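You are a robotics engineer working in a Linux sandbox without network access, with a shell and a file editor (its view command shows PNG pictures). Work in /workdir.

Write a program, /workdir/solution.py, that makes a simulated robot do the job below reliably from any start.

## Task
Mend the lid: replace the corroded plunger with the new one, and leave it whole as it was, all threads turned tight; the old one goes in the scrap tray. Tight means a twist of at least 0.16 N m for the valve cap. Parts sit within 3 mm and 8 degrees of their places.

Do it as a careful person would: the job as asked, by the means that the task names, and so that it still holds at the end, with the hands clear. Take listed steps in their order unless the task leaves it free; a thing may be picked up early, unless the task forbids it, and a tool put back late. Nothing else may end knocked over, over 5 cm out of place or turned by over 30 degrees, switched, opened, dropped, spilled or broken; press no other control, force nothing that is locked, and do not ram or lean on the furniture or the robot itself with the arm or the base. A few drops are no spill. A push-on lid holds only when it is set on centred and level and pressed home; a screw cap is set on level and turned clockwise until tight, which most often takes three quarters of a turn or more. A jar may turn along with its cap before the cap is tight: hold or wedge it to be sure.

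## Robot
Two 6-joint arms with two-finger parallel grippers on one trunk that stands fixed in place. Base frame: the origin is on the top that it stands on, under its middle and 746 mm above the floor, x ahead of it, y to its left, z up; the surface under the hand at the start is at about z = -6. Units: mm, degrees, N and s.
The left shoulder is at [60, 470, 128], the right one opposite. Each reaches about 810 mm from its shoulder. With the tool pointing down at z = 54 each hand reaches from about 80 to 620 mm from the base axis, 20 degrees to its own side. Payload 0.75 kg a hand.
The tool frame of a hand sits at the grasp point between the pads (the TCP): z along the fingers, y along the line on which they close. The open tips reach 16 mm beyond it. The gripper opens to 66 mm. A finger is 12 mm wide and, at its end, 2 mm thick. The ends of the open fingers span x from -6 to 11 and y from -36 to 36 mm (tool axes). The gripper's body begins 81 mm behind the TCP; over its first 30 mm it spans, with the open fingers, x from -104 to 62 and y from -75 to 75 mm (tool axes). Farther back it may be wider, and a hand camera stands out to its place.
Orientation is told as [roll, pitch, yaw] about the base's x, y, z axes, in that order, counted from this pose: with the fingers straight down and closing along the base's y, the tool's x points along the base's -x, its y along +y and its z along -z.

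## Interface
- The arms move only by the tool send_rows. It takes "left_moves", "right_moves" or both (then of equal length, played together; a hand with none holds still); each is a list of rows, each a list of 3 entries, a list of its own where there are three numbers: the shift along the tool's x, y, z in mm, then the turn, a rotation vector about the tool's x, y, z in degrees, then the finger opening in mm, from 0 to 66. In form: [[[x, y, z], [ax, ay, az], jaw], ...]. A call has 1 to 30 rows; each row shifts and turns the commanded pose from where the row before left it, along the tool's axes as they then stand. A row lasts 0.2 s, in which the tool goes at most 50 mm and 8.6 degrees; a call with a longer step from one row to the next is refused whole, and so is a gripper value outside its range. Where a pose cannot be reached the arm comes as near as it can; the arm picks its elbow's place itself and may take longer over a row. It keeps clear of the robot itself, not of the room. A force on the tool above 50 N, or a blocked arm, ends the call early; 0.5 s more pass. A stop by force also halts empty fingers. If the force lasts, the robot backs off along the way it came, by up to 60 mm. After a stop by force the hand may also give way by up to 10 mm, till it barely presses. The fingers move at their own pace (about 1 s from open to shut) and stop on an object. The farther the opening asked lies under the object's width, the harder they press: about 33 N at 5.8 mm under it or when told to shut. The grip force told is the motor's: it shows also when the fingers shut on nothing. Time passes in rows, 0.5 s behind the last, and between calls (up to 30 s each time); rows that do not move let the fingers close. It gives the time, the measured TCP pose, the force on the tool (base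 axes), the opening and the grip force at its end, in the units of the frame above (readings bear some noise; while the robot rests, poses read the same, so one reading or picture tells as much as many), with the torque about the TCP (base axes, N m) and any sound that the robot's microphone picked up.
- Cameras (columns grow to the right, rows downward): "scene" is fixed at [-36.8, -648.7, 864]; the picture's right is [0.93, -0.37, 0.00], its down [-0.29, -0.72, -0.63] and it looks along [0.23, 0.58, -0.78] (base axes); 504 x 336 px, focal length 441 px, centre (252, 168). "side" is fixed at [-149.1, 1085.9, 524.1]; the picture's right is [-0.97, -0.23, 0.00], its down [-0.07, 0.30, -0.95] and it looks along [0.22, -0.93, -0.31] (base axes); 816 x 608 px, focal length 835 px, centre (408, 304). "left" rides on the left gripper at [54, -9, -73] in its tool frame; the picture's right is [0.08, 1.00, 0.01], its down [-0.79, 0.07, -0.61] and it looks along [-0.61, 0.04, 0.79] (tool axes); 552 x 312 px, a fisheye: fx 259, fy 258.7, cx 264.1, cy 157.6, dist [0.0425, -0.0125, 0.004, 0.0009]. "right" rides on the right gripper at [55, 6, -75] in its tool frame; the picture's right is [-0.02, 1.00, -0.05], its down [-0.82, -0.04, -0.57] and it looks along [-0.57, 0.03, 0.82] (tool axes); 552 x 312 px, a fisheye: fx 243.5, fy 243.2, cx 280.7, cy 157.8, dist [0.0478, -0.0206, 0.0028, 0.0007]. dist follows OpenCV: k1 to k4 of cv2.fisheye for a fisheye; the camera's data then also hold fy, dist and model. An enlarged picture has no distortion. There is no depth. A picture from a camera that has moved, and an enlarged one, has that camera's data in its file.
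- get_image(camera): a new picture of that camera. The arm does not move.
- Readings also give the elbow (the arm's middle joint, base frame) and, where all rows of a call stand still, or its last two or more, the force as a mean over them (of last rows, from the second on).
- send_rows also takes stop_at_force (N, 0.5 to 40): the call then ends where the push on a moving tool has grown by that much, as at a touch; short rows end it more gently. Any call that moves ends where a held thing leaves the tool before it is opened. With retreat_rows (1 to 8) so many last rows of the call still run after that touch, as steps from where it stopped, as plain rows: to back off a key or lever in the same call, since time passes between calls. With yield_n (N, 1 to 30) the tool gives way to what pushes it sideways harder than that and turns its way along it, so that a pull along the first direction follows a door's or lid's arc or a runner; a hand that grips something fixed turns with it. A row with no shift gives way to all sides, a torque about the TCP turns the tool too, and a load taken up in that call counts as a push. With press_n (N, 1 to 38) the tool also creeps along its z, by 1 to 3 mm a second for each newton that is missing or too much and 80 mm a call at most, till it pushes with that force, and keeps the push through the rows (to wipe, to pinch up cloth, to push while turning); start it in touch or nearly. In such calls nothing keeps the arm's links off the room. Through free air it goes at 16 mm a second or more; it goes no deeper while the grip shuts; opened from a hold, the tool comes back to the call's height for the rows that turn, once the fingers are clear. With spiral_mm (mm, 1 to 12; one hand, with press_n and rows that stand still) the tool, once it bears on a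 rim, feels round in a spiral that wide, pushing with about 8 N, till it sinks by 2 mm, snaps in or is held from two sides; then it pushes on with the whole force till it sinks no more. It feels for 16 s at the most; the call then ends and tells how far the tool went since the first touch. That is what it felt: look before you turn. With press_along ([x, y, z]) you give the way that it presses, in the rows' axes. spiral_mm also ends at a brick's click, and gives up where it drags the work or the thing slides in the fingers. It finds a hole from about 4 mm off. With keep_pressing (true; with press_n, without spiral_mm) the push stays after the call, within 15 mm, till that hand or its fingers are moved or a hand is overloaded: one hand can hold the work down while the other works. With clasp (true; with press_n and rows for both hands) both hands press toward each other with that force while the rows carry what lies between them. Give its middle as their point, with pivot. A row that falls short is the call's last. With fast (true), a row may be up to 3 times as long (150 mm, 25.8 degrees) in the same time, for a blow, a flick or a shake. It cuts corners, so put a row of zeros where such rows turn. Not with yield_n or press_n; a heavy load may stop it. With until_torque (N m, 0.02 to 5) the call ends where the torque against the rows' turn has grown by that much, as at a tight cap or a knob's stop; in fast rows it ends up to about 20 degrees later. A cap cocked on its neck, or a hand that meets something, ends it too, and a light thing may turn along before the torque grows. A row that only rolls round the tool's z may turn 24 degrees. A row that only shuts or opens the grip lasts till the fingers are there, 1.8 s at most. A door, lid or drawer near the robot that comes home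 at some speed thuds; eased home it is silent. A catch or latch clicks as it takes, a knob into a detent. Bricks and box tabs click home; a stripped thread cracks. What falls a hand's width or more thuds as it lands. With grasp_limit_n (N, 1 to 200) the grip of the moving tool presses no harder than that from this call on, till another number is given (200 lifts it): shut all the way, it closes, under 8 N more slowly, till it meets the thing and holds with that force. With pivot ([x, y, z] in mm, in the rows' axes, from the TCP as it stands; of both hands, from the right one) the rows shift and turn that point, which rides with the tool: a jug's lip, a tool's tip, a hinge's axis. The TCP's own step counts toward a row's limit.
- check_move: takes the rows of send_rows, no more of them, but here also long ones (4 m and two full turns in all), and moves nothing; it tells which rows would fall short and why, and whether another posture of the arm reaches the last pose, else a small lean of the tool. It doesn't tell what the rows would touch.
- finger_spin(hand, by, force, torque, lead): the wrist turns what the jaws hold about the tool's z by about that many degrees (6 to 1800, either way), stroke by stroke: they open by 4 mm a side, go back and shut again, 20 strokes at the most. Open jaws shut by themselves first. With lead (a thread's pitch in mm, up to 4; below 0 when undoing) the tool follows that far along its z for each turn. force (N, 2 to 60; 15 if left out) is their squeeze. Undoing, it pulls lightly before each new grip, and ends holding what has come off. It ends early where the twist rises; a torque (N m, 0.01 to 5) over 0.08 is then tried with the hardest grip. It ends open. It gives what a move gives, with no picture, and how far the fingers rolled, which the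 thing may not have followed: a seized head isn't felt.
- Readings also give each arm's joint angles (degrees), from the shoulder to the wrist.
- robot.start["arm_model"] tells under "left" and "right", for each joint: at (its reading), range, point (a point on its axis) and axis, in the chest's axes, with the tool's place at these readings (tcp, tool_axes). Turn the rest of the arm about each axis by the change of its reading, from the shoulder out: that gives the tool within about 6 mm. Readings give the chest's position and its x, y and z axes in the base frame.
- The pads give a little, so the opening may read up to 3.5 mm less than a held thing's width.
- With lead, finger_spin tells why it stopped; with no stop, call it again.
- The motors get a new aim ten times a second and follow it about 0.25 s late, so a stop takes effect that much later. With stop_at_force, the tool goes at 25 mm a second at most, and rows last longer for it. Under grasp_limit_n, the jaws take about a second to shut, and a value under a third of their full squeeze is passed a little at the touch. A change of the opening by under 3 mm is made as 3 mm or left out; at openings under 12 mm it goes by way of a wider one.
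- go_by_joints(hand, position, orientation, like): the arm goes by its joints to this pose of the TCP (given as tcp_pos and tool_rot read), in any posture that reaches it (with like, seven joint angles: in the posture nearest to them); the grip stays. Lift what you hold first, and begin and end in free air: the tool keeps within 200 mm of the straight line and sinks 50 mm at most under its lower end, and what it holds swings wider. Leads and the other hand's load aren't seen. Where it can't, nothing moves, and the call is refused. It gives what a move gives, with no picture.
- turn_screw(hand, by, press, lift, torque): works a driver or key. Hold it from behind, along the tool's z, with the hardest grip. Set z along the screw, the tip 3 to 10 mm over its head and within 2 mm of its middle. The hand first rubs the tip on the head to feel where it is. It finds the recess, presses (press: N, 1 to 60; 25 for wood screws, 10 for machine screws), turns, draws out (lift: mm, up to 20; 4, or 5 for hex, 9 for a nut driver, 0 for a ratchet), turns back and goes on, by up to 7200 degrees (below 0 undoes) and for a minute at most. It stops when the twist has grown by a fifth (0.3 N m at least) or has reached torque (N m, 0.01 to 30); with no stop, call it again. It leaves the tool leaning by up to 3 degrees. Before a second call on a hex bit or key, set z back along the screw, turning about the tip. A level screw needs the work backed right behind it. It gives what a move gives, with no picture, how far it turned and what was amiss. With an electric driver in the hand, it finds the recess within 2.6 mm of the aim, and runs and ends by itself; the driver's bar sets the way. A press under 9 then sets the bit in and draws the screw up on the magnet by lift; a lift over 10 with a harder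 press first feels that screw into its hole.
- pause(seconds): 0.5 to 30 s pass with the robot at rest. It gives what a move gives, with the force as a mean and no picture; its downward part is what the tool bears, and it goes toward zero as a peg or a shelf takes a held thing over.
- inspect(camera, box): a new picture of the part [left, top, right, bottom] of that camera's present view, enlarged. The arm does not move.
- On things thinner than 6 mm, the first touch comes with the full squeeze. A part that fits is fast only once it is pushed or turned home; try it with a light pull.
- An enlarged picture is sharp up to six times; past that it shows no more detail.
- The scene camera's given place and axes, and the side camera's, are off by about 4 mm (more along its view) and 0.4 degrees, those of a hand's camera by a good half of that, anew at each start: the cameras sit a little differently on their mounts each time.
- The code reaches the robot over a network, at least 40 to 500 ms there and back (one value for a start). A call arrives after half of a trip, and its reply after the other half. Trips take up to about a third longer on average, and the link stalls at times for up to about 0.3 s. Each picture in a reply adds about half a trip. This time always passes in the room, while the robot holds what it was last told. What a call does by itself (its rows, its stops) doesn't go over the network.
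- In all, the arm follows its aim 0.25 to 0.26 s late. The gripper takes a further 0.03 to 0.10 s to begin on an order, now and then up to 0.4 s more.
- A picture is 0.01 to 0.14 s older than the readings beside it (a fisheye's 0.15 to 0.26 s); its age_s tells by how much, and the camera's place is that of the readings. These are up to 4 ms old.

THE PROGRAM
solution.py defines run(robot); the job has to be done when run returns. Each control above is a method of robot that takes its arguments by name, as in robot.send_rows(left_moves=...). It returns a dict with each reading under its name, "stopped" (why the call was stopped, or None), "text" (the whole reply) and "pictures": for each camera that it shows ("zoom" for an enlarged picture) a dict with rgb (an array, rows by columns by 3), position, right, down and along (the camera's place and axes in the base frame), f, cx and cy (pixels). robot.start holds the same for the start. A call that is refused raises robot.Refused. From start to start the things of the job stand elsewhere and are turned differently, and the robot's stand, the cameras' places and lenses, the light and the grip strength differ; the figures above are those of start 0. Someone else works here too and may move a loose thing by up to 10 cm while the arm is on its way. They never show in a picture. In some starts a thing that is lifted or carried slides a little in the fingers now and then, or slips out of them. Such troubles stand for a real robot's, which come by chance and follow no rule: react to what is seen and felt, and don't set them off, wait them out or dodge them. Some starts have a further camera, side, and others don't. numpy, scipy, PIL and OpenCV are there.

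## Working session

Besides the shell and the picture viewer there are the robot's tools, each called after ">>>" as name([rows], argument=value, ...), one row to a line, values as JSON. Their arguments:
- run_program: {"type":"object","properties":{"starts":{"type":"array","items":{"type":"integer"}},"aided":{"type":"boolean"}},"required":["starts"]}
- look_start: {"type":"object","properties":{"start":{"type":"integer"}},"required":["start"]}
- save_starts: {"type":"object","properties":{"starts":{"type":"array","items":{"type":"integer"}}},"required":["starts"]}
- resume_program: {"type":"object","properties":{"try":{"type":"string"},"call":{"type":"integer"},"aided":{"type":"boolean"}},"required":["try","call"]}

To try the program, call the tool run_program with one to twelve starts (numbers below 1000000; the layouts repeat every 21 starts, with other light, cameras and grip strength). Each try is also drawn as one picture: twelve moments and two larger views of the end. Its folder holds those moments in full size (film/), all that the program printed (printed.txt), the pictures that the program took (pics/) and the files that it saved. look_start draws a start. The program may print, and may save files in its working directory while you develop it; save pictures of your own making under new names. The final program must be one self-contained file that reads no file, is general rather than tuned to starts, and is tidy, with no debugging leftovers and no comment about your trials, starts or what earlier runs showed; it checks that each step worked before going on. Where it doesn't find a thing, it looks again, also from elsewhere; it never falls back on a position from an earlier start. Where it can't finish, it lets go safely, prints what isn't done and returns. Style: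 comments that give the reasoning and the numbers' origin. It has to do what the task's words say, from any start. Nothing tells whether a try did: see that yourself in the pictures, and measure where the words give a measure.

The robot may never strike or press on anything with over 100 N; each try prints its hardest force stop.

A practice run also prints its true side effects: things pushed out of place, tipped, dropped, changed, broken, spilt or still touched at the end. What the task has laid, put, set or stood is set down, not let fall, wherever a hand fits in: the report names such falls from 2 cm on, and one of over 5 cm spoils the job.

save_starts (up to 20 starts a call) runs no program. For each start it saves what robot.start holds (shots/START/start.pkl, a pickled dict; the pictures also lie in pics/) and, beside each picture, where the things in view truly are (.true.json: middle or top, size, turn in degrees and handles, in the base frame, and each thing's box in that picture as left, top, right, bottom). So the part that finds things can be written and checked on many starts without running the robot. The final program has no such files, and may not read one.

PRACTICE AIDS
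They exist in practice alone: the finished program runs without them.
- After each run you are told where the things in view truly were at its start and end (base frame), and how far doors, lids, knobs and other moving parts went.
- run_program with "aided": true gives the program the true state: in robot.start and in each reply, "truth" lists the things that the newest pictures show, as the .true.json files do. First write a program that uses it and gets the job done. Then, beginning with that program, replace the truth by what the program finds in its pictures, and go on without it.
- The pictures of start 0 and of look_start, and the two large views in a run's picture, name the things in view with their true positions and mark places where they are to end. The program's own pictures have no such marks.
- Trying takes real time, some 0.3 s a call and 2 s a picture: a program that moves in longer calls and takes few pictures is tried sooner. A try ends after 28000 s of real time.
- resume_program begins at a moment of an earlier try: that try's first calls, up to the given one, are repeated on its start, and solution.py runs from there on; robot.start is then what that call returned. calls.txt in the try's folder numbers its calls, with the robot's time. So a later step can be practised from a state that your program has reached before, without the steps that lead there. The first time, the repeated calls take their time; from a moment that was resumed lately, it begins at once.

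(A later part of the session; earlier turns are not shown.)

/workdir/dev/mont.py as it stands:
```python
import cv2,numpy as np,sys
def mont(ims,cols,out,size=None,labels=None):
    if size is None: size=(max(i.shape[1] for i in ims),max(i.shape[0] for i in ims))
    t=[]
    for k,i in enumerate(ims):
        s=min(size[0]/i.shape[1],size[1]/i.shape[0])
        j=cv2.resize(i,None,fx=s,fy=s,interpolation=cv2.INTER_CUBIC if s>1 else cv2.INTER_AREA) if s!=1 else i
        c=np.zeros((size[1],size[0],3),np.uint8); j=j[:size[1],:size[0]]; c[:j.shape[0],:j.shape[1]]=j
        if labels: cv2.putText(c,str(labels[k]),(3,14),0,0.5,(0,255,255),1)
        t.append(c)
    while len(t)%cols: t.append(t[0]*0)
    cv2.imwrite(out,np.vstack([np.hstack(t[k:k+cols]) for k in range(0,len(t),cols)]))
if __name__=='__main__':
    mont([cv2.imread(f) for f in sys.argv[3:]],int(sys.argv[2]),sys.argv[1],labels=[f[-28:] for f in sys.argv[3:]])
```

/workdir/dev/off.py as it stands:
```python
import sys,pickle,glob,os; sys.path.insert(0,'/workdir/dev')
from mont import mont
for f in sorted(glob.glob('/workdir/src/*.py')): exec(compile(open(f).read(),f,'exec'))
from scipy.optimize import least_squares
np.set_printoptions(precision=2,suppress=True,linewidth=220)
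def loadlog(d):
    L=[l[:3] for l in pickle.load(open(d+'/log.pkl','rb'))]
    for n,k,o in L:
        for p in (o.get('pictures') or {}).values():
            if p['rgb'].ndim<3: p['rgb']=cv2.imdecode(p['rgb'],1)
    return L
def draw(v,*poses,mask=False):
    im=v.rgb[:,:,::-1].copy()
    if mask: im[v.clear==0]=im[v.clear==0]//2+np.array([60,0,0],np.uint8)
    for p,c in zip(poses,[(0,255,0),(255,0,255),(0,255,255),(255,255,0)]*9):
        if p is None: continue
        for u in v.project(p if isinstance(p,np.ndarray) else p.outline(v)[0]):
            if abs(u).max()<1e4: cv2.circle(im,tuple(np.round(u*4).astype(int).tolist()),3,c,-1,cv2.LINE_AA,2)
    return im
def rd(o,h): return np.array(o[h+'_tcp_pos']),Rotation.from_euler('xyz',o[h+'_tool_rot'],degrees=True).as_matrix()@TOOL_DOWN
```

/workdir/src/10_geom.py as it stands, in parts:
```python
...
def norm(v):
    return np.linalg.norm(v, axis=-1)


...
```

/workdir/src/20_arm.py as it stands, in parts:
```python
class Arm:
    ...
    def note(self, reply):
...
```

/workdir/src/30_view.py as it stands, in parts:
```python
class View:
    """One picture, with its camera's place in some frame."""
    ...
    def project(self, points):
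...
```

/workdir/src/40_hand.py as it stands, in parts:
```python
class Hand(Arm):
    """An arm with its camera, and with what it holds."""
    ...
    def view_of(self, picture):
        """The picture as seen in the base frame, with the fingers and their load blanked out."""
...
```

>>> run_program(starts=[1,2,3,4,5,6,7,8,9,10,12,17], aided=true)

```text
start 1: the program ran to its end; ended at 58 s after 40 calls; force stops 0; side effects: none; picture: runs/019_start1/film.png
truly, at the start (base frame, mm): aluminium cooker lid middle [200.0, 57.0, 10.0], turned -121.0 degrees; vent weight middle [217.0, 86.0, 24.0], turned -121.0 degrees; new plunger middle [126.0, -93.0, 4.0], turned -31.0 degrees; valve cap middle [182.0, 28.0, 30.0], turned -121.0 degrees; scrap top [58.0, -186.0, -5.0], turned -109.0 degrees; lid leaflet middle [415.0, 24.0, 129.0], turned -99.0 degrees; scrap tray middle [58.0, -186.0, 3.0], turned -109.0 degrees; lidless cooker pot middle [346.0, -471.0, 71.0], turned -99.0 degrees
truly, at the end (base frame, mm): aluminium cooker lid middle [200.0, 57.0, 10.0], turned -121.0 degrees; vent weight middle [217.0, 86.0, 24.0], turned -121.0 degrees; new plunger middle [115.0, -39.0, 4.0], turned 52.0 degrees; valve cap middle [182.0, 28.0, 30.0], turned -121.0 degrees; corroded plunger middle [182.0, 28.0, 28.0], turned -121.0 degrees; scrap top [58.0, -186.0, -5.0], turned -109.0 degrees; lidless cooker pot middle [346.0, -471.0, 71.0], turned -99.0 degrees; scrap tray middle [58.0, -186.0, 3.0], turned -109.0 degrees
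 12 [217.8 226.3 276.4] yaw -90.0 roll 32.6 ax [0.3 0.8] F [-2.9  5.6 -5.5] Mz 0.07 w 65.9 b [-0.03  0.24 -0.66  0.03  0.25 -0.3 ]
 15 [170.7 142.  229.7] yaw -71.7 roll 0.3 ax [0.25 0.19] F [-1.5  7.9 -3.5] Mz -0.12 w 65.9 b [-0.31  0.09 -0.59  0.21  0.21 -0.11]
 17 [195.9  79.9 111.3] yaw -71.0 roll 0.0 ax [0.28 0.1 ] F [-3.3  8.7 -1.2] Mz -0.1 w 65.9 b [ 0.06 -0.25  0.12  0.41 -0.16 -0.14]
 22 [ 216.5 -226.3  277.2] yaw 90.3 roll -32.5 ax [ 0.61 -1.  ] F [-4.5 -5.8 -5.4] Mz -0.11 w 65.9 b [-0.19  0.2  -0.54  0.22  0.17 -0.26]
 28 [129.5 -90.4  61.6] yaw -36.7 roll 116.3 ax [0.12 0.16] F [-0.5  1.5  4.2] Mz -0.12 w 65.9 b [ 0.07 -0.29  0.29  0.5  -0.12 -0.44]
 33 [176.5 -28.6 224.7] yaw 75.3 roll -0.0 ax [ 0.11 -1.17] F [ -2.9 -12.8  -6. ] Mz -0.09 w 65.9 b [-0.42 -0.69  0.54  0.68 -0.57 -0.53]
 35 [197.3  33.3 110.1] yaw 75.0 roll -0.4 ax [-0.02  0.32] F [ -3.9 -14.8  -2. ] Mz -0.08 w 65.9 b [ 0.04 -0.84  0.75  0.68 -0.34 -0.23]
every row is in reach

start 2: the program ran to its end; ended at 51 s after 40 calls; force stops 0; side effects: none; picture: runs/019_start2/film.png
truly, at the start (base frame, mm): aluminium cooker lid middle [190.0, 63.0, 14.0], turned -97.0 degrees; vent weight middle [195.0, 99.0, 30.0], turned -97.0 degrees; new plunger middle [223.0, 215.0, 7.0], turned -101.0 degrees; valve cap middle [186.0, 26.0, 37.0], turned 116.0 degrees; scrap top [67.0, -163.0, -3.0], turned -103.0 degrees; lid leaflet middle [438.0, 39.0, 135.0], turned -110.0 degrees; scrap tray middle [67.0, -163.0, 4.0], turned -103.0 degrees; lidless cooker pot middle [376.0, -412.0, 77.0], turned -80.0 degrees
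truly, at the end (base frame, mm): aluminium cooker lid middle [190.0, 63.0, 14.0], turned -97.0 degrees; vent weight middle [195.0, 99.0, 30.0], turned -97.0 degrees; new plunger middle [223.0, 215.0, 7.0], turned -101.0 degrees; valve cap middle [186.0, 26.0, 37.0], turned 116.0 degrees; corroded plunger middle [186.0, 26.0, 34.0], turned -97.0 degrees; scrap top [67.0, -163.0, -3.0], turned -103.0 degrees; lidless cooker pot middle [376.0, -412.0, 77.0], turned -80.0 degrees; scrap tray middle [67.0, -163.0, 4.0], turned -103.0 degrees
 12 [218.6 230.5 279.4] yaw -90.2 roll 33.4 ax [0.5 0.5] F [-3.2  6.7 -7.1] Mz 0.09 w 66.1 b [-0.71 -0.23 -0.56  0.87  0.1  -0.64]
 18 [226.3 214.5  63.1] yaw 44.6 roll -101.6 ax [ 0.28 -0.14] F [ 0.3 -2.7  3.9] Mz 0.1 w 66.1 b [-0.09 -0.45  0.09  0.91  0.11 -0.84]
 23 [162.5 147.8 227.8] yaw -72.1 roll -0.2 ax [-0.15  0.79] F [-2.4  8.1 -5.5] Mz 0.09 w 66.1 b [-0.5  -0.82 -0.21  1.01 -0.3  -0.66]
 25 [184.6  87.2 113.5] yaw -72.2 roll 0.2 ax [ 0.28 -0.54] F [-2.6  5.3  0.7] Mz -0.02 w 66.1 b [-0.2  -0.35 -0.22  1.01 -0.17 -0.48]
 30 [ 217.  -228.1  276.9] yaw 89.9 roll -32.5 ax [ 0.4 -0.8] F [-3.1 -5.4 -5.4] Mz -0.11 w 66.1 b [ 0.03  0.55 -0.76  0.02  0.34 -0.43]
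 33 [167.1 -23.8 228.7] yaw 77.2 roll -0.6 ax [ 0.35 -0.28] F [ -2.  -13.1  -5.5] Mz 0.13 w 66.1 b [-0.39  0.31 -0.7   0.3   0.28  0.16]
 35 [187.5  37.6 109.4] yaw 75.9 roll 0.1 ax [ 0.27 -0.17] F [ -3.9 -14.2  -2.7] Mz 0.1 w 66.1 b [-0.08  0.21 -0.71  0.49  0.29  0.03]
every row is in reach

start 3: the program ran to its end; ended at 53 s after 40 calls; force stops 0; side effects: none; picture: runs/019_start3/film.png
truly, at the start (base frame, mm): aluminium cooker lid middle [145.0, -26.0, 12.0], turned -73.0 degrees; vent weight middle [135.0, 6.0, 26.0], turned -73.0 degrees; new plunger middle [91.0, 174.0, 6.0], turned -53.0 degrees; valve cap middle [155.0, -58.0, 32.0], turned -73.0 degrees; scrap top [167.0, -206.0, -2.0], turned -85.0 degrees; lid leaflet middle [426.0, 29.0, 129.0], turned -76.0 degrees; lidless cooker pot middle [475.0, -450.0, 75.0], turned -24.0 degrees; scrap tray middle [167.0, -206.0, 5.0], turned -85.0 degrees
truly, at the end (base frame, mm): aluminium cooker lid middle [145.0, -26.0, 12.0], turned -73.0 degrees; vent weight middle [135.0, 6.0, 26.0], turned -73.0 degrees; new plunger middle [91.0, 174.0, 6.0], turned -53.0 degrees; valve cap middle [155.0, -58.0, 32.0], turned -73.0 degrees; corroded plunger middle [155.0, -58.0, 30.0], turned -73.0 degrees; scrap top [167.0, -206.0, -2.0], turned -85.0 degrees; lidless cooker pot middle [475.0, -450.0, 75.0], turned -24.0 degrees; scrap tray middle [167.0, -206.0, 5.0], turned -85.0 degrees
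 12 [217.8 225.7 275.8] yaw -90.0 roll 32.6 ax [0.3 0.7] F [-2.2  4.5 -5.3] Mz 0.01 w 66.1 b [-0.14  0.01 -0.37 -0.01  0.24 -0.32]
 18 [ 95.1 175.4  61.8] yaw 62.1 roll -145.6 ax [ 0.31 -0.05] F [-1.5 -1.   4.8] Mz 0.15 w 66.1 b [ 0.04  0.08 -0.17  0.63  0.25 -0.2 ]
 23 [146.6  61.4 228.9] yaw -80.1 roll 2.0 ax [0.24 0.35] F [-2. 11. -5.] Mz 0.11 w 66.1 b [-0.34  0.01 -0.12  0.63 -0.25 -0.7 ]
 25 [150.9  -1.1 109. ] yaw -80.8 roll 1.8 ax [ 0.02 -0.1 ] F [-2.2 11.9 -1.4] Mz -0.12 w 66.1 b [-0.26 -0.01 -0.35  0.63  0.09 -0.08]
 30 [ 219.7 -227.1  277. ] yaw 90.1 roll -32.9 ax [ 0.4 -1.4] F [-4.  -6.6 -6.2] Mz -0.09 w 66.1 b [-0.58 -0.26 -0.13  0.72 -0.12 -0.58]
 33 [ 151.4 -113.8  229.1] yaw 79.6 roll -4.0 ax [0. 0.] F [-1.6 -7.5 -3.7] Mz 0.06 w 66.1 b [-0.43 -0.49 -0.06  0.72  0.02  0.03]
 35 [152.6 -51.2 110.2] yaw 78.6 roll -0.9 ax [ 0.14 -0.33] F [-1.6 -9.7 -1. ] Mz 0.09 w 66.1 b [-0.2  -0.72  0.26  0.82 -0.38 -0.34]
every row is in reach

start 4: the program ran to its end; ended at 56 s after 40 calls; force stops 0; side effects: none; picture: runs/019_start4/film.png
truly, at the start (base frame, mm): aluminium cooker lid middle [165.0, -47.0, 16.0], turned -127.0 degrees; vent weight middle [186.0, -20.0, 31.0], turned -127.0 degrees; new plunger middle [145.0, 274.0, 10.0], turned 168.0 degrees; valve cap middle [144.0, -75.0, 37.0], turned -65.0 degrees; scrap top [97.0, -249.0, 1.0], turned -96.0 degrees; lid leaflet middle [440.0, -62.0, 124.0], turned -108.0 degrees; lidless cooker pot middle [405.0, -527.0, 73.0], turned -74.0 degrees; scrap tray middle [97.0, -249.0, 8.0], turned -96.0 degrees
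truly, at the end (base frame, mm): aluminium cooker lid middle [165.0, -47.0, 16.0], turned -127.0 degrees; vent weight middle [186.0, -20.0, 31.0], turned -127.0 degrees; new plunger middle [145.0, 274.0, 10.0], turned 168.0 degrees; valve cap middle [144.0, -75.0, 37.0], turned -65.0 degrees; corroded plunger middle [144.0, -75.0, 35.0], turned -127.0 degrees; scrap top [97.0, -249.0, 1.0], turned -96.0 degrees; lidless cooker pot middle [405.0, -527.0, 73.0], turned -74.0 degrees; scrap tray middle [97.0, -249.0, 8.0], turned -96.0 degrees; lid leaflet middle [440.0, -62.0, 124.0], turned -108.0 degrees
 12 [216.9 227.8 277.6] yaw -90.1 roll 32.6 ax [0.3 1.2] F [-2.   7.1 -5.1] Mz 0.07 w 65.9 b [-0.18  0.48 -0.6   0.28 -0.11 -0.17]
 18 [143.8 275.2  62.7] yaw 62.1 roll -128.6 ax [-0.13  0.18] F [-0.6 -0.7  4.3] Mz 0.15 w 65.9 b [-0.08  0.23 -0.44  0.22  0.77 -0.14]
 23 [151.8  43.3 230.5] yaw -78.3 roll 0.3 ax [0.37 0.69] F [-2.1 10.7 -6. ] Mz 0.09 w 65.9 b [-0.19  0.03 -0.49  0.74 -0.08 -0.38]
 25 [160.7 -25.1 111.1] yaw -78.9 roll 0.5 ax [0. 0.] F [-1.9 14.6 -2.7] Mz -0.1 w 65.9 b [-0.2  -0.59  0.72  0.74 -0.67  0.02]
 30 [ 220.9 -230.9  280.4] yaw 90.2 roll -33.8 ax [ 0.5 -0.7] F [-2.2 -5.7 -4.9] Mz -0.12 w 65.9 b [-0.32 -0.18 -0.48  0.69  0.25 -0.33]
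 33 [ 149.4 -134.2  228.2] yaw 76.0 roll -0.8 ax [ 0.15 -0.24] F [-1.1 -8.  -4. ] Mz 0.07 w 65.9 b [-0.58 -0.37 -0.64  0.77  0.39 -0.6 ]
 35 [162.5 -70.3 111.2] yaw 75.9 roll -0.3 ax [-0.1  -0.39] F [-0.8 -8.8 -1.4] Mz 0.08 w 65.9 b [-0.17 -0.92  0.36  0.77 -0.46 -0.32]
every row is in reach

start 5: the program ran to its end; ended at 55 s after 40 calls; force stops 0; side effects: none; picture: runs/019_start5/film.png
truly, at the start (base frame, mm): aluminium cooker lid middle [185.0, -20.0, 20.0], turned -52.0 degrees; vent weight middle [162.0, 11.0, 37.0], turned -52.0 degrees; new plunger middle [37.0, 203.0, 13.0], turned 3.0 degrees; valve cap middle [209.0, -51.0, 45.0], turned -123.0 degrees; scrap top [137.0, -199.0, 3.0], turned -92.0 degrees; lid leaflet middle [447.0, -33.0, 126.0], turned -100.0 degrees; scrap tray middle [137.0, -199.0, 10.0], turned -92.0 degrees; lidless cooker pot middle [454.0, -377.0, 72.0], turned -69.0 degrees
truly, at the end (base frame, mm): aluminium cooker lid middle [185.0, -20.0, 20.0], turned -52.0 degrees; vent weight middle [162.0, 11.0, 37.0], turned -52.0 degrees; new plunger middle [37.0, 203.0, 13.0], turned 3.0 degrees; valve cap middle [209.0, -51.0, 45.0], turned -123.0 degrees; corroded plunger middle [209.0, -51.0, 41.0], turned -52.0 degrees; scrap top [137.0, -199.0, 3.0], turned -92.0 degrees; lidless cooker pot middle [454.0, -377.0, 72.0], turned -69.0 degrees; scrap tray middle [137.0, -199.0, 10.0], turned -92.0 degrees
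 12 [217.  227.7 277.3] yaw -90.0 roll 32.7 ax [0.3 0.6] F [-3.8  5.9 -5.3] Mz 0.12 w 65.9 b [-0.11  0.28 -0.65 -0.04  0.21 -0.37]
 18 [ 41.2 200.7  68.7] yaw 65.1 roll -159.3 ax [0.22 0.01] F [-1.5 -1.8  4.2] Mz 0.08 w 65.9 b [ 0.03 -0.28 -0.18  0.99  0.51 -0.65]
 23 [160.9  66.5 228.3] yaw -76.1 roll 0.0 ax [0.32 0.39] F [-2.  10.7 -6.4] Mz 0.08 w 65.9 b [-0.46 -0.14 -0.57  0.76  0.11 -0.49]
 25 [181.5   2.9 110.3] yaw -75.5 roll 0.2 ax [-0.05 -0.22] F [-3.5 12.3 -0.7] Mz 0.06 w 65.9 b [-0.11 -0.44 -0.07  0.76  0.11 -0.36]
 30 [ 219.5 -226.9  277.4] yaw 90.2 roll -33.1 ax [ 0.2 -1. ] F [-3.4 -5.7 -6.1] Mz -0.11 w 65.9 b [-0.02 -0.1  -0.3   0.17  0.05 -0.35]
 33 [ 160.2 -107.   229.8] yaw 75.0 roll -0.3 ax [ 0.29 -0.08] F [-1.7 -8.6 -4.6] Mz 0.09 w 65.9 b [-0.3  -0.07 -0.42  0.35  0.13 -0.08]
 35 [181.5 -44.  110.8] yaw 74.1 roll 0.1 ax [0.22 0.04] F [-2.3 -9.5 -0.8] Mz 0.1 w 65.9 b [ 0.04 -0.2  -0.12  0.44  0.05 -0.22]
every row is in reach

start 6: the program ran to its end; ended at 58 s after 40 calls; force stops 0; side effects: none; picture: runs/019_start6/film.png
truly, at the start (base frame, mm): aluminium cooker lid middle [172.0, 63.0, 20.0], turned -80.0 degrees; vent weight middle [166.0, 100.0, 36.0], turned -80.0 degrees; new plunger middle [34.0, 163.0, 13.0], turned 103.0 degrees; valve cap middle [179.0, 27.0, 43.0], turned -172.0 degrees; scrap top [156.0, -190.0, 4.0], turned -90.0 degrees; lid leaflet middle [420.0, 64.0, 133.0], turned -88.0 degrees; lidless cooker pot middle [489.0, -282.0, 78.0], turned -27.0 degrees; scrap tray middle [156.0, -190.0, 11.0], turned -90.0 degrees
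truly, at the end (base frame, mm): aluminium cooker lid middle [172.0, 63.0, 20.0], turned -80.0 degrees; vent weight middle [166.0, 100.0, 36.0], turned -80.0 degrees; new plunger middle [34.0, 163.0, 13.0], turned 103.0 degrees; valve cap middle [179.0, 27.0, 43.0], turned -172.0 degrees; corroded plunger middle [179.0, 27.0, 40.0], turned -80.0 degrees; scrap top [156.0, -190.0, 4.0], turned -90.0 degrees; lidless cooker pot middle [489.0, -282.0, 78.0], turned -27.0 degrees; scrap tray middle [156.0, -190.0, 11.0], turned -90.0 degrees; lid leaflet middle [420.0, 64.0, 133.0], turned -88.0 degrees
 12 [221.3 228.3 274. ] yaw -90.4 roll 33.9 ax [-0.29  1.2 ] F [-2.9  5.2 -6. ] Mz 0.07 w 65.9 b [-0.42 -0.39 -0.28  0.36  0.2  -0.34]
 18 [ 35.  158.7  72.2] yaw 65.3 roll -160.1 ax [ 0.15 -0.4 ] F [-0.2 -1.3  3.9] Mz -0.04 w 65.9 b [-0.4  -0.33 -0.08  0.87  0.05 -0.63]
 23 [148.4 149.3 235.6] yaw -74.9 roll 0.3 ax [-0.08  0.29] F [-1.4  8.2 -4.7] Mz 0.1 w 65.9 b [-0.14 -0.45  0.07  0.57 -0.3  -0.08]
 25 [167.6  87.4 112.7] yaw -74.6 roll 0.2 ax [0.19 0.05] F [-2.4  7.1 -1. ] Mz -0.08 w 65.9 b [-0.14 -0.4   0.49  0.66 -0.79  0.03]
 30 [ 220.9 -222.7  276. ] yaw 90.4 roll -33.0 ax [ 0.61 -0.9 ] F [-3.4 -4.7 -3.9] Mz -0.13 w 65.9 b [ 0.04  0.19 -0.25  0.15  0.12  0.13]
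 33 [150.8 -27.  228.9] yaw 78.2 roll 0.3 ax [ 0.39 -0.59] F [ -1.6 -11.2  -5. ] Mz 0.08 w 65.9 b [-0.5   0.32 -0.72  0.53 -0.08 -0.26]
 35 [169.2  40.  107.6] yaw 77.8 roll 0.2 ax [0.22 0.06] F [ -3.7 -12.9  -2.7] Mz -0.08 w 65.9 b [-0.32 -0.19 -0.37  0.61  0.16 -0.47]
every row is in reach

start 7: the program ran to its end; ended at 44 s after 40 calls; force stops 0; side effects: none; picture: runs/019_start7/film.png
truly, at the start (base frame, mm): aluminium cooker lid middle [164.0, 31.0, 21.0], turned -114.0 degrees; vent weight middle [179.0, 65.0, 37.0], turned -114.0 degrees; new plunger middle [228.0, 222.0, 14.0], turned -162.0 degrees; valve cap middle [148.0, -4.0, 44.0], turned -114.0 degrees; scrap top [205.0, -185.0, 4.0], turned -83.0 degrees; lid leaflet middle [416.0, 195.0, 132.0], turned -74.0 degrees; scrap tray middle [205.0, -185.0, 10.0], turned -83.0 degrees; lidless cooker pot middle [475.0, -374.0, 74.0], turned -51.0 degrees
truly, at the end (base frame, mm): aluminium cooker lid middle [164.0, 31.0, 21.0], turned -114.0 degrees; vent weight middle [179.0, 65.0, 37.0], turned -114.0 degrees; new plunger middle [228.0, 222.0, 14.0], turned -162.0 degrees; valve cap middle [148.0, -4.0, 44.0], turned -114.0 degrees; corroded plunger middle [148.0, -4.0, 41.0], turned -114.0 degrees; scrap top [205.0, -185.0, 4.0], turned -83.0 degrees; lidless cooker pot middle [475.0, -374.0, 74.0], turned -51.0 degrees; lid leaflet middle [416.0, 195.0, 132.0], turned -74.0 degrees; scrap tray middle [205.0, -185.0, 10.0], turned -83.0 degrees
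 12 [217.  227.1 275. ] yaw -90.0 roll 32.5 ax [0.1 1.2] F [-2.8  6.6 -6. ] Mz 0.11 w 65.9 b [-0.49  0.06 -0.77  0.44  0.16 -0.74]
 18 [228.4 220.7  70.4] yaw 44.0 roll -99.8 ax [-0.   -0.14] F [ 2.  -2.6  4.4] Mz 0.03 w 65.9 b [ 0.16 -0.1   0.04  0.34  0.12 -0.05]
 23 [148.3 118.3 228.2] yaw -76.6 roll 0.4 ax [0.28 0.99] F [-2.7  8.3 -5.5] Mz 0.12 w 65.9 b [-0.46 -0.19 -0.45  0.86 -0.3  -0.47]
 25 [161.2  55.3 109.9] yaw -76.6 roll 0.3 ax [ 0.14 -0.58] F [-0.8  9.1 -0.8] Mz -0.08 w 65.9 b [-0.1  -0.01 -0.8   0.86  0.45 -0.18]
 30 [ 218.5 -225.7  276.9] yaw 90.4 roll -32.9 ax [ 0.41 -1.  ] F [-3.2 -4.9 -5.2] Mz -0.1 w 65.9 b [-0.27  0.03 -0.37  0.15  0.13 -0.22]
 33 [149.  -58.1 228.3] yaw 78.6 roll -0.6 ax [ 0.45 -0.29] F [ -1.5 -10.5  -4.4] Mz 0.12 w 65.9 b [-0.64  0.1  -0.84  0.53  0.3  -0.22]
 35 [163.4   6.6 112.6] yaw 78.0 roll -0.2 ax [0.22 0.06] F [ -2.3 -12.1  -1.3] Mz -0.01 w 65.9 b [-0.25  0.   -0.24  0.62 -0.11 -0.12]
every row is in reach

start 8: the program ran to its end; ended at 45 s after 40 calls; force stops 0; side effects: none; picture: runs/019_start8/film.png
truly, at the start (base frame, mm): aluminium cooker lid middle [257.0, -102.0, 15.0], turned -96.0 degrees; vent weight middle [261.0, -66.0, 31.0], turned -96.0 degrees; new plunger middle [8.0, -142.0, 9.0], turned -121.0 degrees; valve cap middle [253.0, -139.0, 39.0], turned 103.0 degrees; scrap top [185.0, -261.0, -1.0], turned -84.0 degrees; scrap tray middle [185.0, -261.0, 6.0], turned -84.0 degrees; lidless cooker pot middle [513.0, -392.0, 68.0], turned -102.0 degrees
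truly, at the end (base frame, mm): aluminium cooker lid middle [257.0, -102.0, 15.0], turned -96.0 degrees; vent weight middle [261.0, -66.0, 31.0], turned -96.0 degrees; new plunger middle [15.0, -64.0, 2.0], turned 175.0 degrees; valve cap middle [253.0, -139.0, 39.0], turned 103.0 degrees; corroded plunger middle [253.0, -139.0, 36.0], turned -96.0 degrees; scrap top [185.0, -261.0, -1.0], turned -84.0 degrees; scrap tray middle [185.0, -261.0, 6.0], turned -84.0 degrees; lidless cooker pot middle [513.0, -392.0, 68.0], turned -102.0 degrees
 12 [220.9 229.8 278.7] yaw -89.4 roll 32.8 ax [0.39 1.  ] F [-3.6  5.1 -5.3] Mz 0.12 w 66.1 b [-0.62 -0.34 -0.34  0.94 -0.14 -0.62]
 15 [228.5 -10.8 225.7] yaw -71.6 roll 1.0 ax [-0.19  0.57] F [-5.2 16.  -7.9] Mz -0.1 w 66.1 b [-0.35 -0.48 -1.03  0.94  0.05  0.29]
 17 [246.7 -66.5 109.3] yaw -71.0 roll 0.2 ax [0.06 0.13] F [-4.5 18.7 -3.5] Mz -0.13 w 66.1 b [-0.24 -2.24  2.1   0.94 -1.43  0.46]
 22 [ 219.9 -231.2  280. ] yaw 89.9 roll -33.5 ax [-0.  -0.8] F [-4.7 -6.1 -6.4] Mz -0.07 w 66.1 b [-0.2  -0.67 -0.1   0.6  -0.28 -0.44]
 28 [   1.  -136.6   59.4] yaw 231.9 roll -131.1 ax [0.51 0.49] F [-0.1  9.1 -1.6] Mz 0.04 w 66.1 b [  8.44 -16.87  21.91   1.41  -5.92 -19.23]
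 33 [ 229.6 -250.5  240.3] yaw 62.5 roll -10.9 ax [-0.98  0.28] F [-5.2 -4.6 -5.5] Mz 0.12 w 66.1 b [ -0.7    2.32  -0.22   0.46  -2.53 -27.62]
 35 [ 296.5 -146.9  105.4] yaw 61.6 roll -7.9 ax [-0.37 -0.48] F [-4.3 -8.2 -0.4] Mz 0.06 w 66.1 b [  7.31   0.18   1.82   0.46  -3.05 -19.8 ]
every row is in reach

start 9: the program ran to its end; ended at 57 s after 40 calls; force stops 0; side effects: none; picture: runs/019_start9/film.png
truly, at the start (base frame, mm): aluminium cooker lid middle [132.0, 182.0, 18.0], turned -69.0 degrees; vent weight middle [118.0, 218.0, 34.0], turned -69.0 degrees; new plunger middle [14.0, 322.0, 11.0], turned 72.0 degrees; valve cap middle [146.0, 146.0, 41.0], turned -69.0 degrees; scrap top [217.0, 10.0, 0.0], turned -81.0 degrees; lidless cooker pot middle [494.0, -342.0, 76.0], turned -125.0 degrees; lid leaflet middle [387.0, 245.0, 137.0], turned -76.0 degrees
truly, at the end (base frame, mm): aluminium cooker lid middle [132.0, 182.0, 18.0], turned -69.0 degrees; vent weight middle [118.0, 218.0, 34.0], turned -69.0 degrees; new plunger middle [14.0, 322.0, 11.0], turned 72.0 degrees; valve cap middle [146.0, 146.0, 41.0], turned -69.0 degrees; corroded plunger middle [146.0, 146.0, 39.0], turned -69.0 degrees; scrap top [217.0, 10.0, 0.0], turned -81.0 degrees; lidless cooker pot middle [494.0, -342.0, 76.0], turned -125.0 degrees; lid leaflet middle [387.0, 245.0, 137.0], turned -76.0 degrees
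 12 [220.4 227.6 273.5] yaw -90.2 roll 33.4 ax [-0.2  1.3] F [-3.8  6.7 -5.4] Mz 0.11 w 65.9 b [-0.17 -0.32 -0.29  0.35 -0.08 -0.23]
 18 [-39.  284.9  20.7] yaw -232.2 roll 112.8 ax [ 0.14 -1.16] F [ 0.5 -1.9  3. ] Mz -0.04 w 65.9 b [ -7.57 -46.83  26.64   1.91  20.58 -43.56]
 23 [-32.  354.1 256.6] yaw -75.7 roll -56.9 ax [ 3.54 -1.78] F [-0.8 -4.4  4.1] Mz -0.1 w 65.9 b [-172.19  -24.56   10.36    6.93   13.9  -205.64]
 25 [-155.   467.2  164.8] yaw -73.3 roll -101.3 ax [6.62 4.94] F [ 5.2 -1.3 -3.2] Mz -0.14 w 65.9 b [-276.15  -13.45   10.82    2.62   -4.69 -311.77]
 30 [ 220.4 -229.7  278. ] yaw 89.4 roll -32.7 ax [ 0.49 -1.11] F [-3.2 -5.9 -6.3] Mz -0.08 w 65.9 b [-0.71 -0.36 -0.56  1.1  -0.07 -0.83]
 33 [151.8  38.6 224.9] yaw 84.4 roll -4.7 ax [ 0.04 -0.61] F [ -2.9 -17.   -6.9] Mz 0.06 w 65.9 b [-0.62 -1.05 -0.4   1.14 -0.16  0.05]
 35 [154.6  91.5 109.8] yaw 83.5 roll -3.1 ax [ 0.1  -0.01] F [ -3.2 -18.9  -3.4] Mz 0.08 w 65.9 b [-0.22 -0.92 -0.78  1.14  0.07  0.3 ]
every row is in reach

start 10: the program ran to its end; ended at 51 s after 40 calls; force stops 0; side effects: none; picture: runs/019_start10/film.png
truly, at the start (base frame, mm): aluminium cooker lid middle [199.0, -66.0, 19.0], turned -132.0 degrees; vent weight middle [222.0, -40.0, 33.0], turned -132.0 degrees; new plunger middle [256.0, 59.0, 12.0], turned 128.0 degrees; valve cap middle [176.0, -92.0, 40.0], turned 148.0 degrees; scrap top [133.0, -298.0, 4.0], turned -93.0 degrees; lid leaflet middle [455.0, -88.0, 122.0], turned -96.0 degrees; scrap tray middle [133.0, -298.0, 11.0], turned -93.0 degrees; lidless cooker pot middle [520.0, -485.0, 83.0], turned -86.0 degrees
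truly, at the end (base frame, mm): aluminium cooker lid middle [199.0, -66.0, 19.0], turned -132.0 degrees; vent weight middle [222.0, -40.0, 33.0], turned -132.0 degrees; new plunger middle [256.0, 59.0, 12.0], turned 128.0 degrees; valve cap middle [176.0, -92.0, 40.0], turned 148.0 degrees; corroded plunger middle [176.0, -92.0, 37.0], turned -132.0 degrees; scrap top [133.0, -298.0, 4.0], turned -93.0 degrees; scrap tray middle [133.0, -298.0, 11.0], turned -93.0 degrees; lidless cooker pot middle [520.0, -485.0, 83.0], turned -86.0 degrees; lid leaflet middle [455.0, -88.0, 122.0], turned -96.0 degrees
 12 [213.9 224.1 276.4] yaw -89.9 roll 31.4 ax [0.7 1.1] F [-1.3  6.6 -6.9] Mz 0.1 w 66.0 b [-0.2   0.73 -1.21 -0.03  0.39 -0.4 ]
 18 [258.1  59.1  70.1] yaw 12.9 roll -77.2 ax [ 0.22 -0.05] F [ 0.6 -1.8  3.8] Mz 0.02 w 66.0 b [ 0.17  0.45 -0.4  -0.1   0.04 -0.04]
 23 [173.8  20.9 221.4] yaw -75.6 roll -0.4 ax [0.53 1.17] F [-3.7 14.5 -5.9] Mz 0.14 w 66.0 b [-0.47  0.5  -1.3   0.6   0.49 -0.55]
 25 [197.5 -39.4 108.8] yaw -75.4 roll 0.7 ax [-0.36 -0.2 ] F [-4.8 15.6 -1.8] Mz 0.13 w 66.0 b [ 0.28  0.79 -2.11  0.32  1.1   0.16]
 30 [ 220.5 -228.6  276.2] yaw 89.9 roll -33.2 ax [-0.3 -1.5] F [-3.2 -5.7 -5.8] Mz -0.11 w 66.0 b [-0.37 -0.31 -0.09  0.51 -0.32 -0.57]
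 33 [ 171.  -150.8  231.4] yaw 71.8 roll -1.0 ax [0.09 0.28] F [-1.  -6.4 -2.1] Mz 0.12 w 66.0 b [-0.22 -0.31  0.14  0.51 -0.27  0.39]
 35 [191.1 -90.8 108.6] yaw 70.4 roll 0.5 ax [-0.03 -0.09] F [-1.7 -6.7 -0.1] Mz 0.13 w 66.0 b [-0.16 -0.34 -0.15  0.51 -0.06 -0.15]
every row is in reach

start 12: the program ran to its end; ended at 48 s after 40 calls; force stops 0; side effects: none; picture: runs/019_start12/film.png
truly, at the start (base frame, mm): aluminium cooker lid middle [125.0, -152.0, 16.0], turned -85.0 degrees; vent weight middle [122.0, -117.0, 31.0], turned -85.0 degrees; new plunger middle [108.0, 214.0, 12.0], turned -92.0 degrees; valve cap middle [128.0, -188.0, 37.0], turned -85.0 degrees; scrap top [179.0, -324.0, 0.0], turned -94.0 degrees; lidless cooker pot middle [506.0, -524.0, 77.0], turned -69.0 degrees; scrap tray middle [179.0, -324.0, 7.0], turned -94.0 degrees; lid leaflet middle [483.0, -40.0, 134.0], turned -87.0 degrees
truly, at the end (base frame, mm): aluminium cooker lid middle [125.0, -152.0, 16.0], turned -85.0 degrees; vent weight middle [122.0, -117.0, 31.0], turned -85.0 degrees; new plunger middle [108.0, 214.0, 12.0], turned -92.0 degrees; valve cap middle [128.0, -188.0, 37.0], turned -85.0 degrees; corroded plunger middle [128.0, -188.0, 35.0], turned -85.0 degrees; scrap top [179.0, -324.0, 0.0], turned -94.0 degrees; scrap tray middle [179.0, -324.0, 7.0], turned -94.0 degrees; lidless cooker pot middle [506.0, -524.0, 77.0], turned -69.0 degrees
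 12 [220.5 229.6 276.6] yaw -89.5 roll 32.7 ax [0.49 1.1 ] F [-3.   5.4 -5.3] Mz 0.08 w 66.0 b [-0.83 -0.45 -0.49  1.04  0.02 -0.84]
 18 [108.8 214.9  65.6] yaw 63.3 roll -142.4 ax [-0.13  0.63] F [ 0.2 -1.2  3.3] Mz -0.1 w 66.0 b [-0.22 -0.55 -0.39  1.16  0.09 -0.26]
 23 [148.3 -38.5 223.2] yaw -84.7 roll 4.6 ax [0.01 1.  ] F [-2.1 16.  -6.7] Mz 0.07 w 66.0 b [-0.47 -1.16 -0.35  1.36 -0.22 -0.25]
 25 [153.7 -91.7 110. ] yaw -84.1 roll 3.6 ax [-0.19 -0.12] F [-2.8 17.9 -1.6] Mz -0.09 w 66.0 b [-0.05 -1.04 -0.68  1.28  0.05  0.2 ]
 30 [ 218.3 -228.8  278.4] yaw 90.0 roll -32.9 ax [ 0.4 -0.9] F [-2.1 -3.6 -3.9] Mz -0.15 w 66.0 b [-0.7  -0.59 -0.16  0.96 -0.13 -0.68]
 33 [ 150.9 -241.1  231.7] yaw 78.7 roll -10.3 ax [0.35 0.75] F [3.5 4.4 4.1] Mz 0.1 w 66.0 b [-0.51  0.11 -0.4   0.96  0.27 -0.25]
 35 [ 152.  -176.7  107. ] yaw 78.1 roll -5.6 ax [-0.26 -0.76] F [2.4 1.6 2.9] Mz 0.06 w 66.0 b [-0.16 -0.77 -0.14  0.96  0.01 -0.25]
left hand would fall short: row 10 (row 10: the arm would meet the robot's body; short by 3.0 mm and 0.0 degrees; no clear posture reaches the last pose from here; it does with the tool turned by [-15.0, 0.0, -1.0] degrees about the base axes)

start 17: the program ran to its end; ended at 66 s after 40 calls; force stops 0; side effects: none; picture: runs/019_start17/film.png
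truly, at the start (base frame, mm): aluminium cooker lid middle [209.0, 17.0, 10.0], turned -38.0 degrees; vent weight middle [181.0, 38.0, 25.0], turned -38.0 degrees; new plunger middle [30.0, 105.0, 4.0], turned -35.0 degrees; valve cap middle [236.0, -5.0, 31.0], turned -38.0 degrees; scrap top [169.0, -190.0, -5.0], turned -73.0 degrees; lid leaflet middle [435.0, 173.0, 124.0], turned -74.0 degrees; scrap tray middle [169.0, -190.0, 3.0], turned -73.0 degrees; lidless cooker pot middle [525.0, -375.0, 73.0], turned -1.0 degrees
truly, at the end (base frame, mm): aluminium cooker lid middle [209.0, 17.0, 10.0], turned -38.0 degrees; vent weight middle [181.0, 38.0, 25.0], turned -38.0 degrees; new plunger middle [30.0, 105.0, 4.0], turned -35.0 degrees; valve cap middle [236.0, -5.0, 31.0], turned -38.0 degrees; corroded plunger middle [236.0, -5.0, 29.0], turned -38.0 degrees; scrap top [169.0, -190.0, -5.0], turned -73.0 degrees; lidless cooker pot middle [525.0, -375.0, 73.0], turned -1.0 degrees; scrap tray middle [169.0, -190.0, 3.0], turned -73.0 degrees; lid leaflet middle [435.0, 173.0, 124.0], turned -74.0 degrees
 12 [217.6 229.5 275.2] yaw -90.2 roll 32.9 ax [0.4 1.3] F [-4.1  4.3 -5.2] Mz 0.07 w 66.0 b [-0.21  0.16 -0.51  0.34  0.02 -0.28]
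 18 [ 34.4 103.2  60.2] yaw 65.5 roll -159.6 ax [ 0.18 -0.08] F [-0.9 -0.4  4.2] Mz 0.05 w 66.0 b [-0.04 -0.29 -0.25  0.88  0.18 -0.61]
 23 [180.5 100.9 225.9] yaw -71.8 roll -0.2 ax [0.04 0.85] F [-2.   8.1 -4.2] Mz 0.08 w 66.0 b [-0.45 -0.14 -0.27  0.62 -0.23 -0.81]
 25 [202.8  40.  108.3] yaw -71.8 roll 0.4 ax [-0.13 -0.25] F [-3.9  9.4 -1.1] Mz 0.11 w 66.0 b [-0.17 -0.38 -0.28  0.54  0.22 -0.48]
 30 [ 217.3 -225.7  277. ] yaw 90.4 roll -32.8 ax [ 0.41 -0.8 ] F [-2.5 -3.7 -5. ] Mz -0.08 w 66.0 b [-0.34  0.24 -0.66  0.24  0.33 -0.26]
 33 [181.7 -69.1 228.6] yaw 73.4 roll -0.2 ax [ 0.3 -0.4] F [-2.8 -9.9 -4.8] Mz 0.1 w 66.0 b [-0.69  0.05 -0.71  0.52  0.23 -0.16]
 35 [206.1  -6.8 110.9] yaw 72.4 roll -0.0 ax [-0.03  0.22] F [-3.5 -9.9 -0.8] Mz 0.08 w 66.0 b [-0.12 -0.12 -0.32  0.52  0.2  -0.21]
every row is in reach
```

```bash
cd /workdir && python3 - <<'E'
exec(open('dev/off.py').read())
for st,h,rng in ((8,'right',range(24,33)),(9,'left',range(14,23)),(1,'right',range(24,32))):
    L=loadlog(f'runs/019_start{st}')
    for i in rng:
        n,k,o=L[i]; ex=[l for l in o['text'].split('\n') if not l.startswith(('left_','right_','time','chest','taken'))]
        T={t['name']:t for t in o.get('truth') or []}
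        print(st,i,n,len(k.get(h+'_moves',[])),o.get('time'),o.get(h+'_tcp_pos'),o.get(h+'_joint angles'),ex if n=='send_rows' else '',T.get('new plunger',{}).get('centre') if n!='send_rows' else '')
E
```

```text
8 24 inspect 0 None None None  [8.0, -142.0, 9.0]
8 25 send_rows 22 25.2 [218.4, -228.0, 215.5] [56.9, -13.6, 0.0, 107.1, -0.1, 85.8, -174.9] ['right hand out of reach, approached as far as the arm can: row 19 (row 19: joint 6 at its end (1 is at the shoulder); short by 2.0 mm and 4.0 degrees)', "right joints allow a turn about the tool's z of: [350.0, 0.0]"] 
8 26 send_rows 8 27.4 [72.9, -58.3, 155.6] [88.3, 11.8, 0.0, 88.6, -0.2, 80.3, -143.9] ["right joints allow a turn about the tool's z of: [310.0, -30.0]"] 
8 27 inspect 0 None None None  [8.0, -142.0, 9.0]
8 28 send_rows 12 30.4 [1.0, -136.6, 59.4] [100.4, 5.0, 0.0, 117.9, -0.7, 56.8, -131.1] ["right joints allow a turn about the tool's z of: [300.0, -40.0]"] 
8 29 inspect 0 None None None  [15.0, -64.0, 2.0]
8 30 inspect 0 None None None  [15.0, -64.0, 2.0]
8 31 send_rows 3 31.8 [3.1, -138.5, 138.8] [99.7, -1.6, 0.0, 109.3, 0.0, 72.5, -131.8] ["right joints allow a turn about the tool's z of: [300.0, -40.0]"] 
8 32 send_rows 7 33.8 [118.7, -250.1, 185.4] [75.0, -25.1, 0.0, 122.7, 0.0, 81.3, -157.1] ["right joints allow a turn about the tool's z of: [330.0, -10.0]"] 
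9 14 inspect 0 None None None  [14.0, 322.0, 11.0]
9 15 send_rows 23 17.0 [220.7, 228.0, 216.4] [56.4, -13.3, 0.0, 106.6, 0.1, 86.1, -174.9] ['left hand out of reach, approached as far as the arm can: row 19 (row 19: joint 6 at its end (1 is at the shoulder); short by 3.0 mm and 4.0 degrees)', "left joints allow a turn about the tool's z of: [0.0, -350.0]"] 
9 16 send_rows 8 19.3 [-1.9, 189.1, 159.2] [103.0, -11.5, 0.0, 116.0, -0.9, 75.8, -129.2] ["left joints allow a turn about the tool's z of: [40.0, -300.0]"] 
9 17 inspect 0 None None None  [14.0, 322.0, 11.0]
9 18 send_rows 13 23.0 [-39.0, 284.9, 20.7] [118.9, -12.0, 0.0, 147.4, -1.1, 43.6, -112.6] ["left joints allow a turn about the tool's z of: [60.0, -280.0]"] 
9 19 inspect 0 None None None  [14.0, 322.0, 11.0]
9 20 inspect 0 None None None  [14.0, 322.0, 11.0]
9 21 send_rows 4 25.3 [-52.0, 334.9, 85.7] [130.0, -29.0, 0.0, 145.5, -0.3, 63.4, -103.2] ["left joints allow a turn about the tool's z of: [70.0, -270.0]"] 
9 22 send_rows 8 27.6 [-58.5, 326.5, 259.4] [130.8, -32.5, 0.0, 113.7, -1.2, 98.5, -103.6] ["left joints allow a turn about the tool's z of: [70.0, -270.0]"] 
1 24 inspect 0 None None None  [126.0, -93.0, 4.0]
1 25 send_rows 17 35.3 [221.9, -228.9, 202.3] [56.0, -13.0, 0.0, 109.1, 0.2, 83.4, 92.3] ["right joints allow a turn about the tool's z of: [80.0, -260.0]"] 
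1 26 send_rows 7 37.5 [124.1, -94.2, 151.1] [80.5, 6.1, 0.0, 97.3, -0.4, 77.1, 116.9] ["right joints allow a turn about the tool's z of: [50.0, -290.0]"] 
1 27 inspect 0 None None None  [126.0, -93.0, 4.0]
1 28 send_rows 9 40.7 [129.5, -90.4, 61.6] [79.7, 12.6, 0.0, 106.7, -0.1, 60.5, 116.4] ["right joints allow a turn about the tool's z of: [60.0, -290.0]"] 
1 29 inspect 0 None None None  [115.0, -39.0, 4.0]
1 30 inspect 0 None None None  [115.0, -39.0, 4.0]
1 31 send_rows 3 43.2 [124.0, -94.6, 151.7] [80.4, 5.8, 0.0, 97.5, -0.1, 76.9, 116.6] ["right joints allow a turn about the tool's z of: [50.0, -290.0]"] 
```

```bash
cd /workdir && cat >> dev/off.py <<'E'
class Fake:
    def __init__(s,st): s.start=st
def dataset(d):
    """views of a logged run: list of dict(cam,kind,view,truth,hand state)"""
    L=loadlog(d); f=Fake(L[0][2]); H={h:Hand(f,h) for h in('left','right')}; T={t['name']:t for t in L[0][2].get('truth') or []}; out=[]
    for i,(n,k,o) in enumerate(L[1:],1):
        T={**T,**{t['name']:t for t in o.get('truth') or []}}
        for h in H:
            if h+'_tcp_pos' in o: H[h].note(o)
        if n in('get_image','inspect'):
            c=k['camera']; p=o['pictures'][c if n=='get_image' else 'zoom']
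            out.append(dict(i=i,cam=c,zoom=n=='inspect',pic=p,v=H[c].view_of(p) if c in H else View(p),T=T,w=H[c].width if c in H else 0))
    return H,out
E
python3 - <<'E'
exec(open('dev/off.py').read())
A=[];B=[];C=[]
for st in (1,2,3,4,5,6,7,8,9,10,12,17):
    H,D=dataset(f'runs/019_start{st}'); X=np.array(D[0]['T']['new plunger']['centre'])
    d=min(D[1:7],key=lambda d:norm(d['v'].project(X)-d['v'].size/2)); u=d['v'].project(X)
    A.append(cv2.resize(cv2.getRectSubPix(d['v'].rgb,(130,130),tuple(u))[:,:,::-1],(260,260)))
    hd=[j for j,d in enumerate(D) if d['cam']==('left' if X[1]>0 else 'right')]
    B.append(cv2.resize(D[hd[2]]['v'].rgb[:,:,::-1],(260,260),interpolation=cv2.INTER_AREA)); C.append(cv2.resize(D[hd[3]]['v'].rgb[:,:,::-1],(260,260),interpolation=cv2.INTER_AREA))
mont(A[:6]+C[:6]+A[6:]+C[6:],6,'dev/a.png')
E
```

```text
(no output)
```

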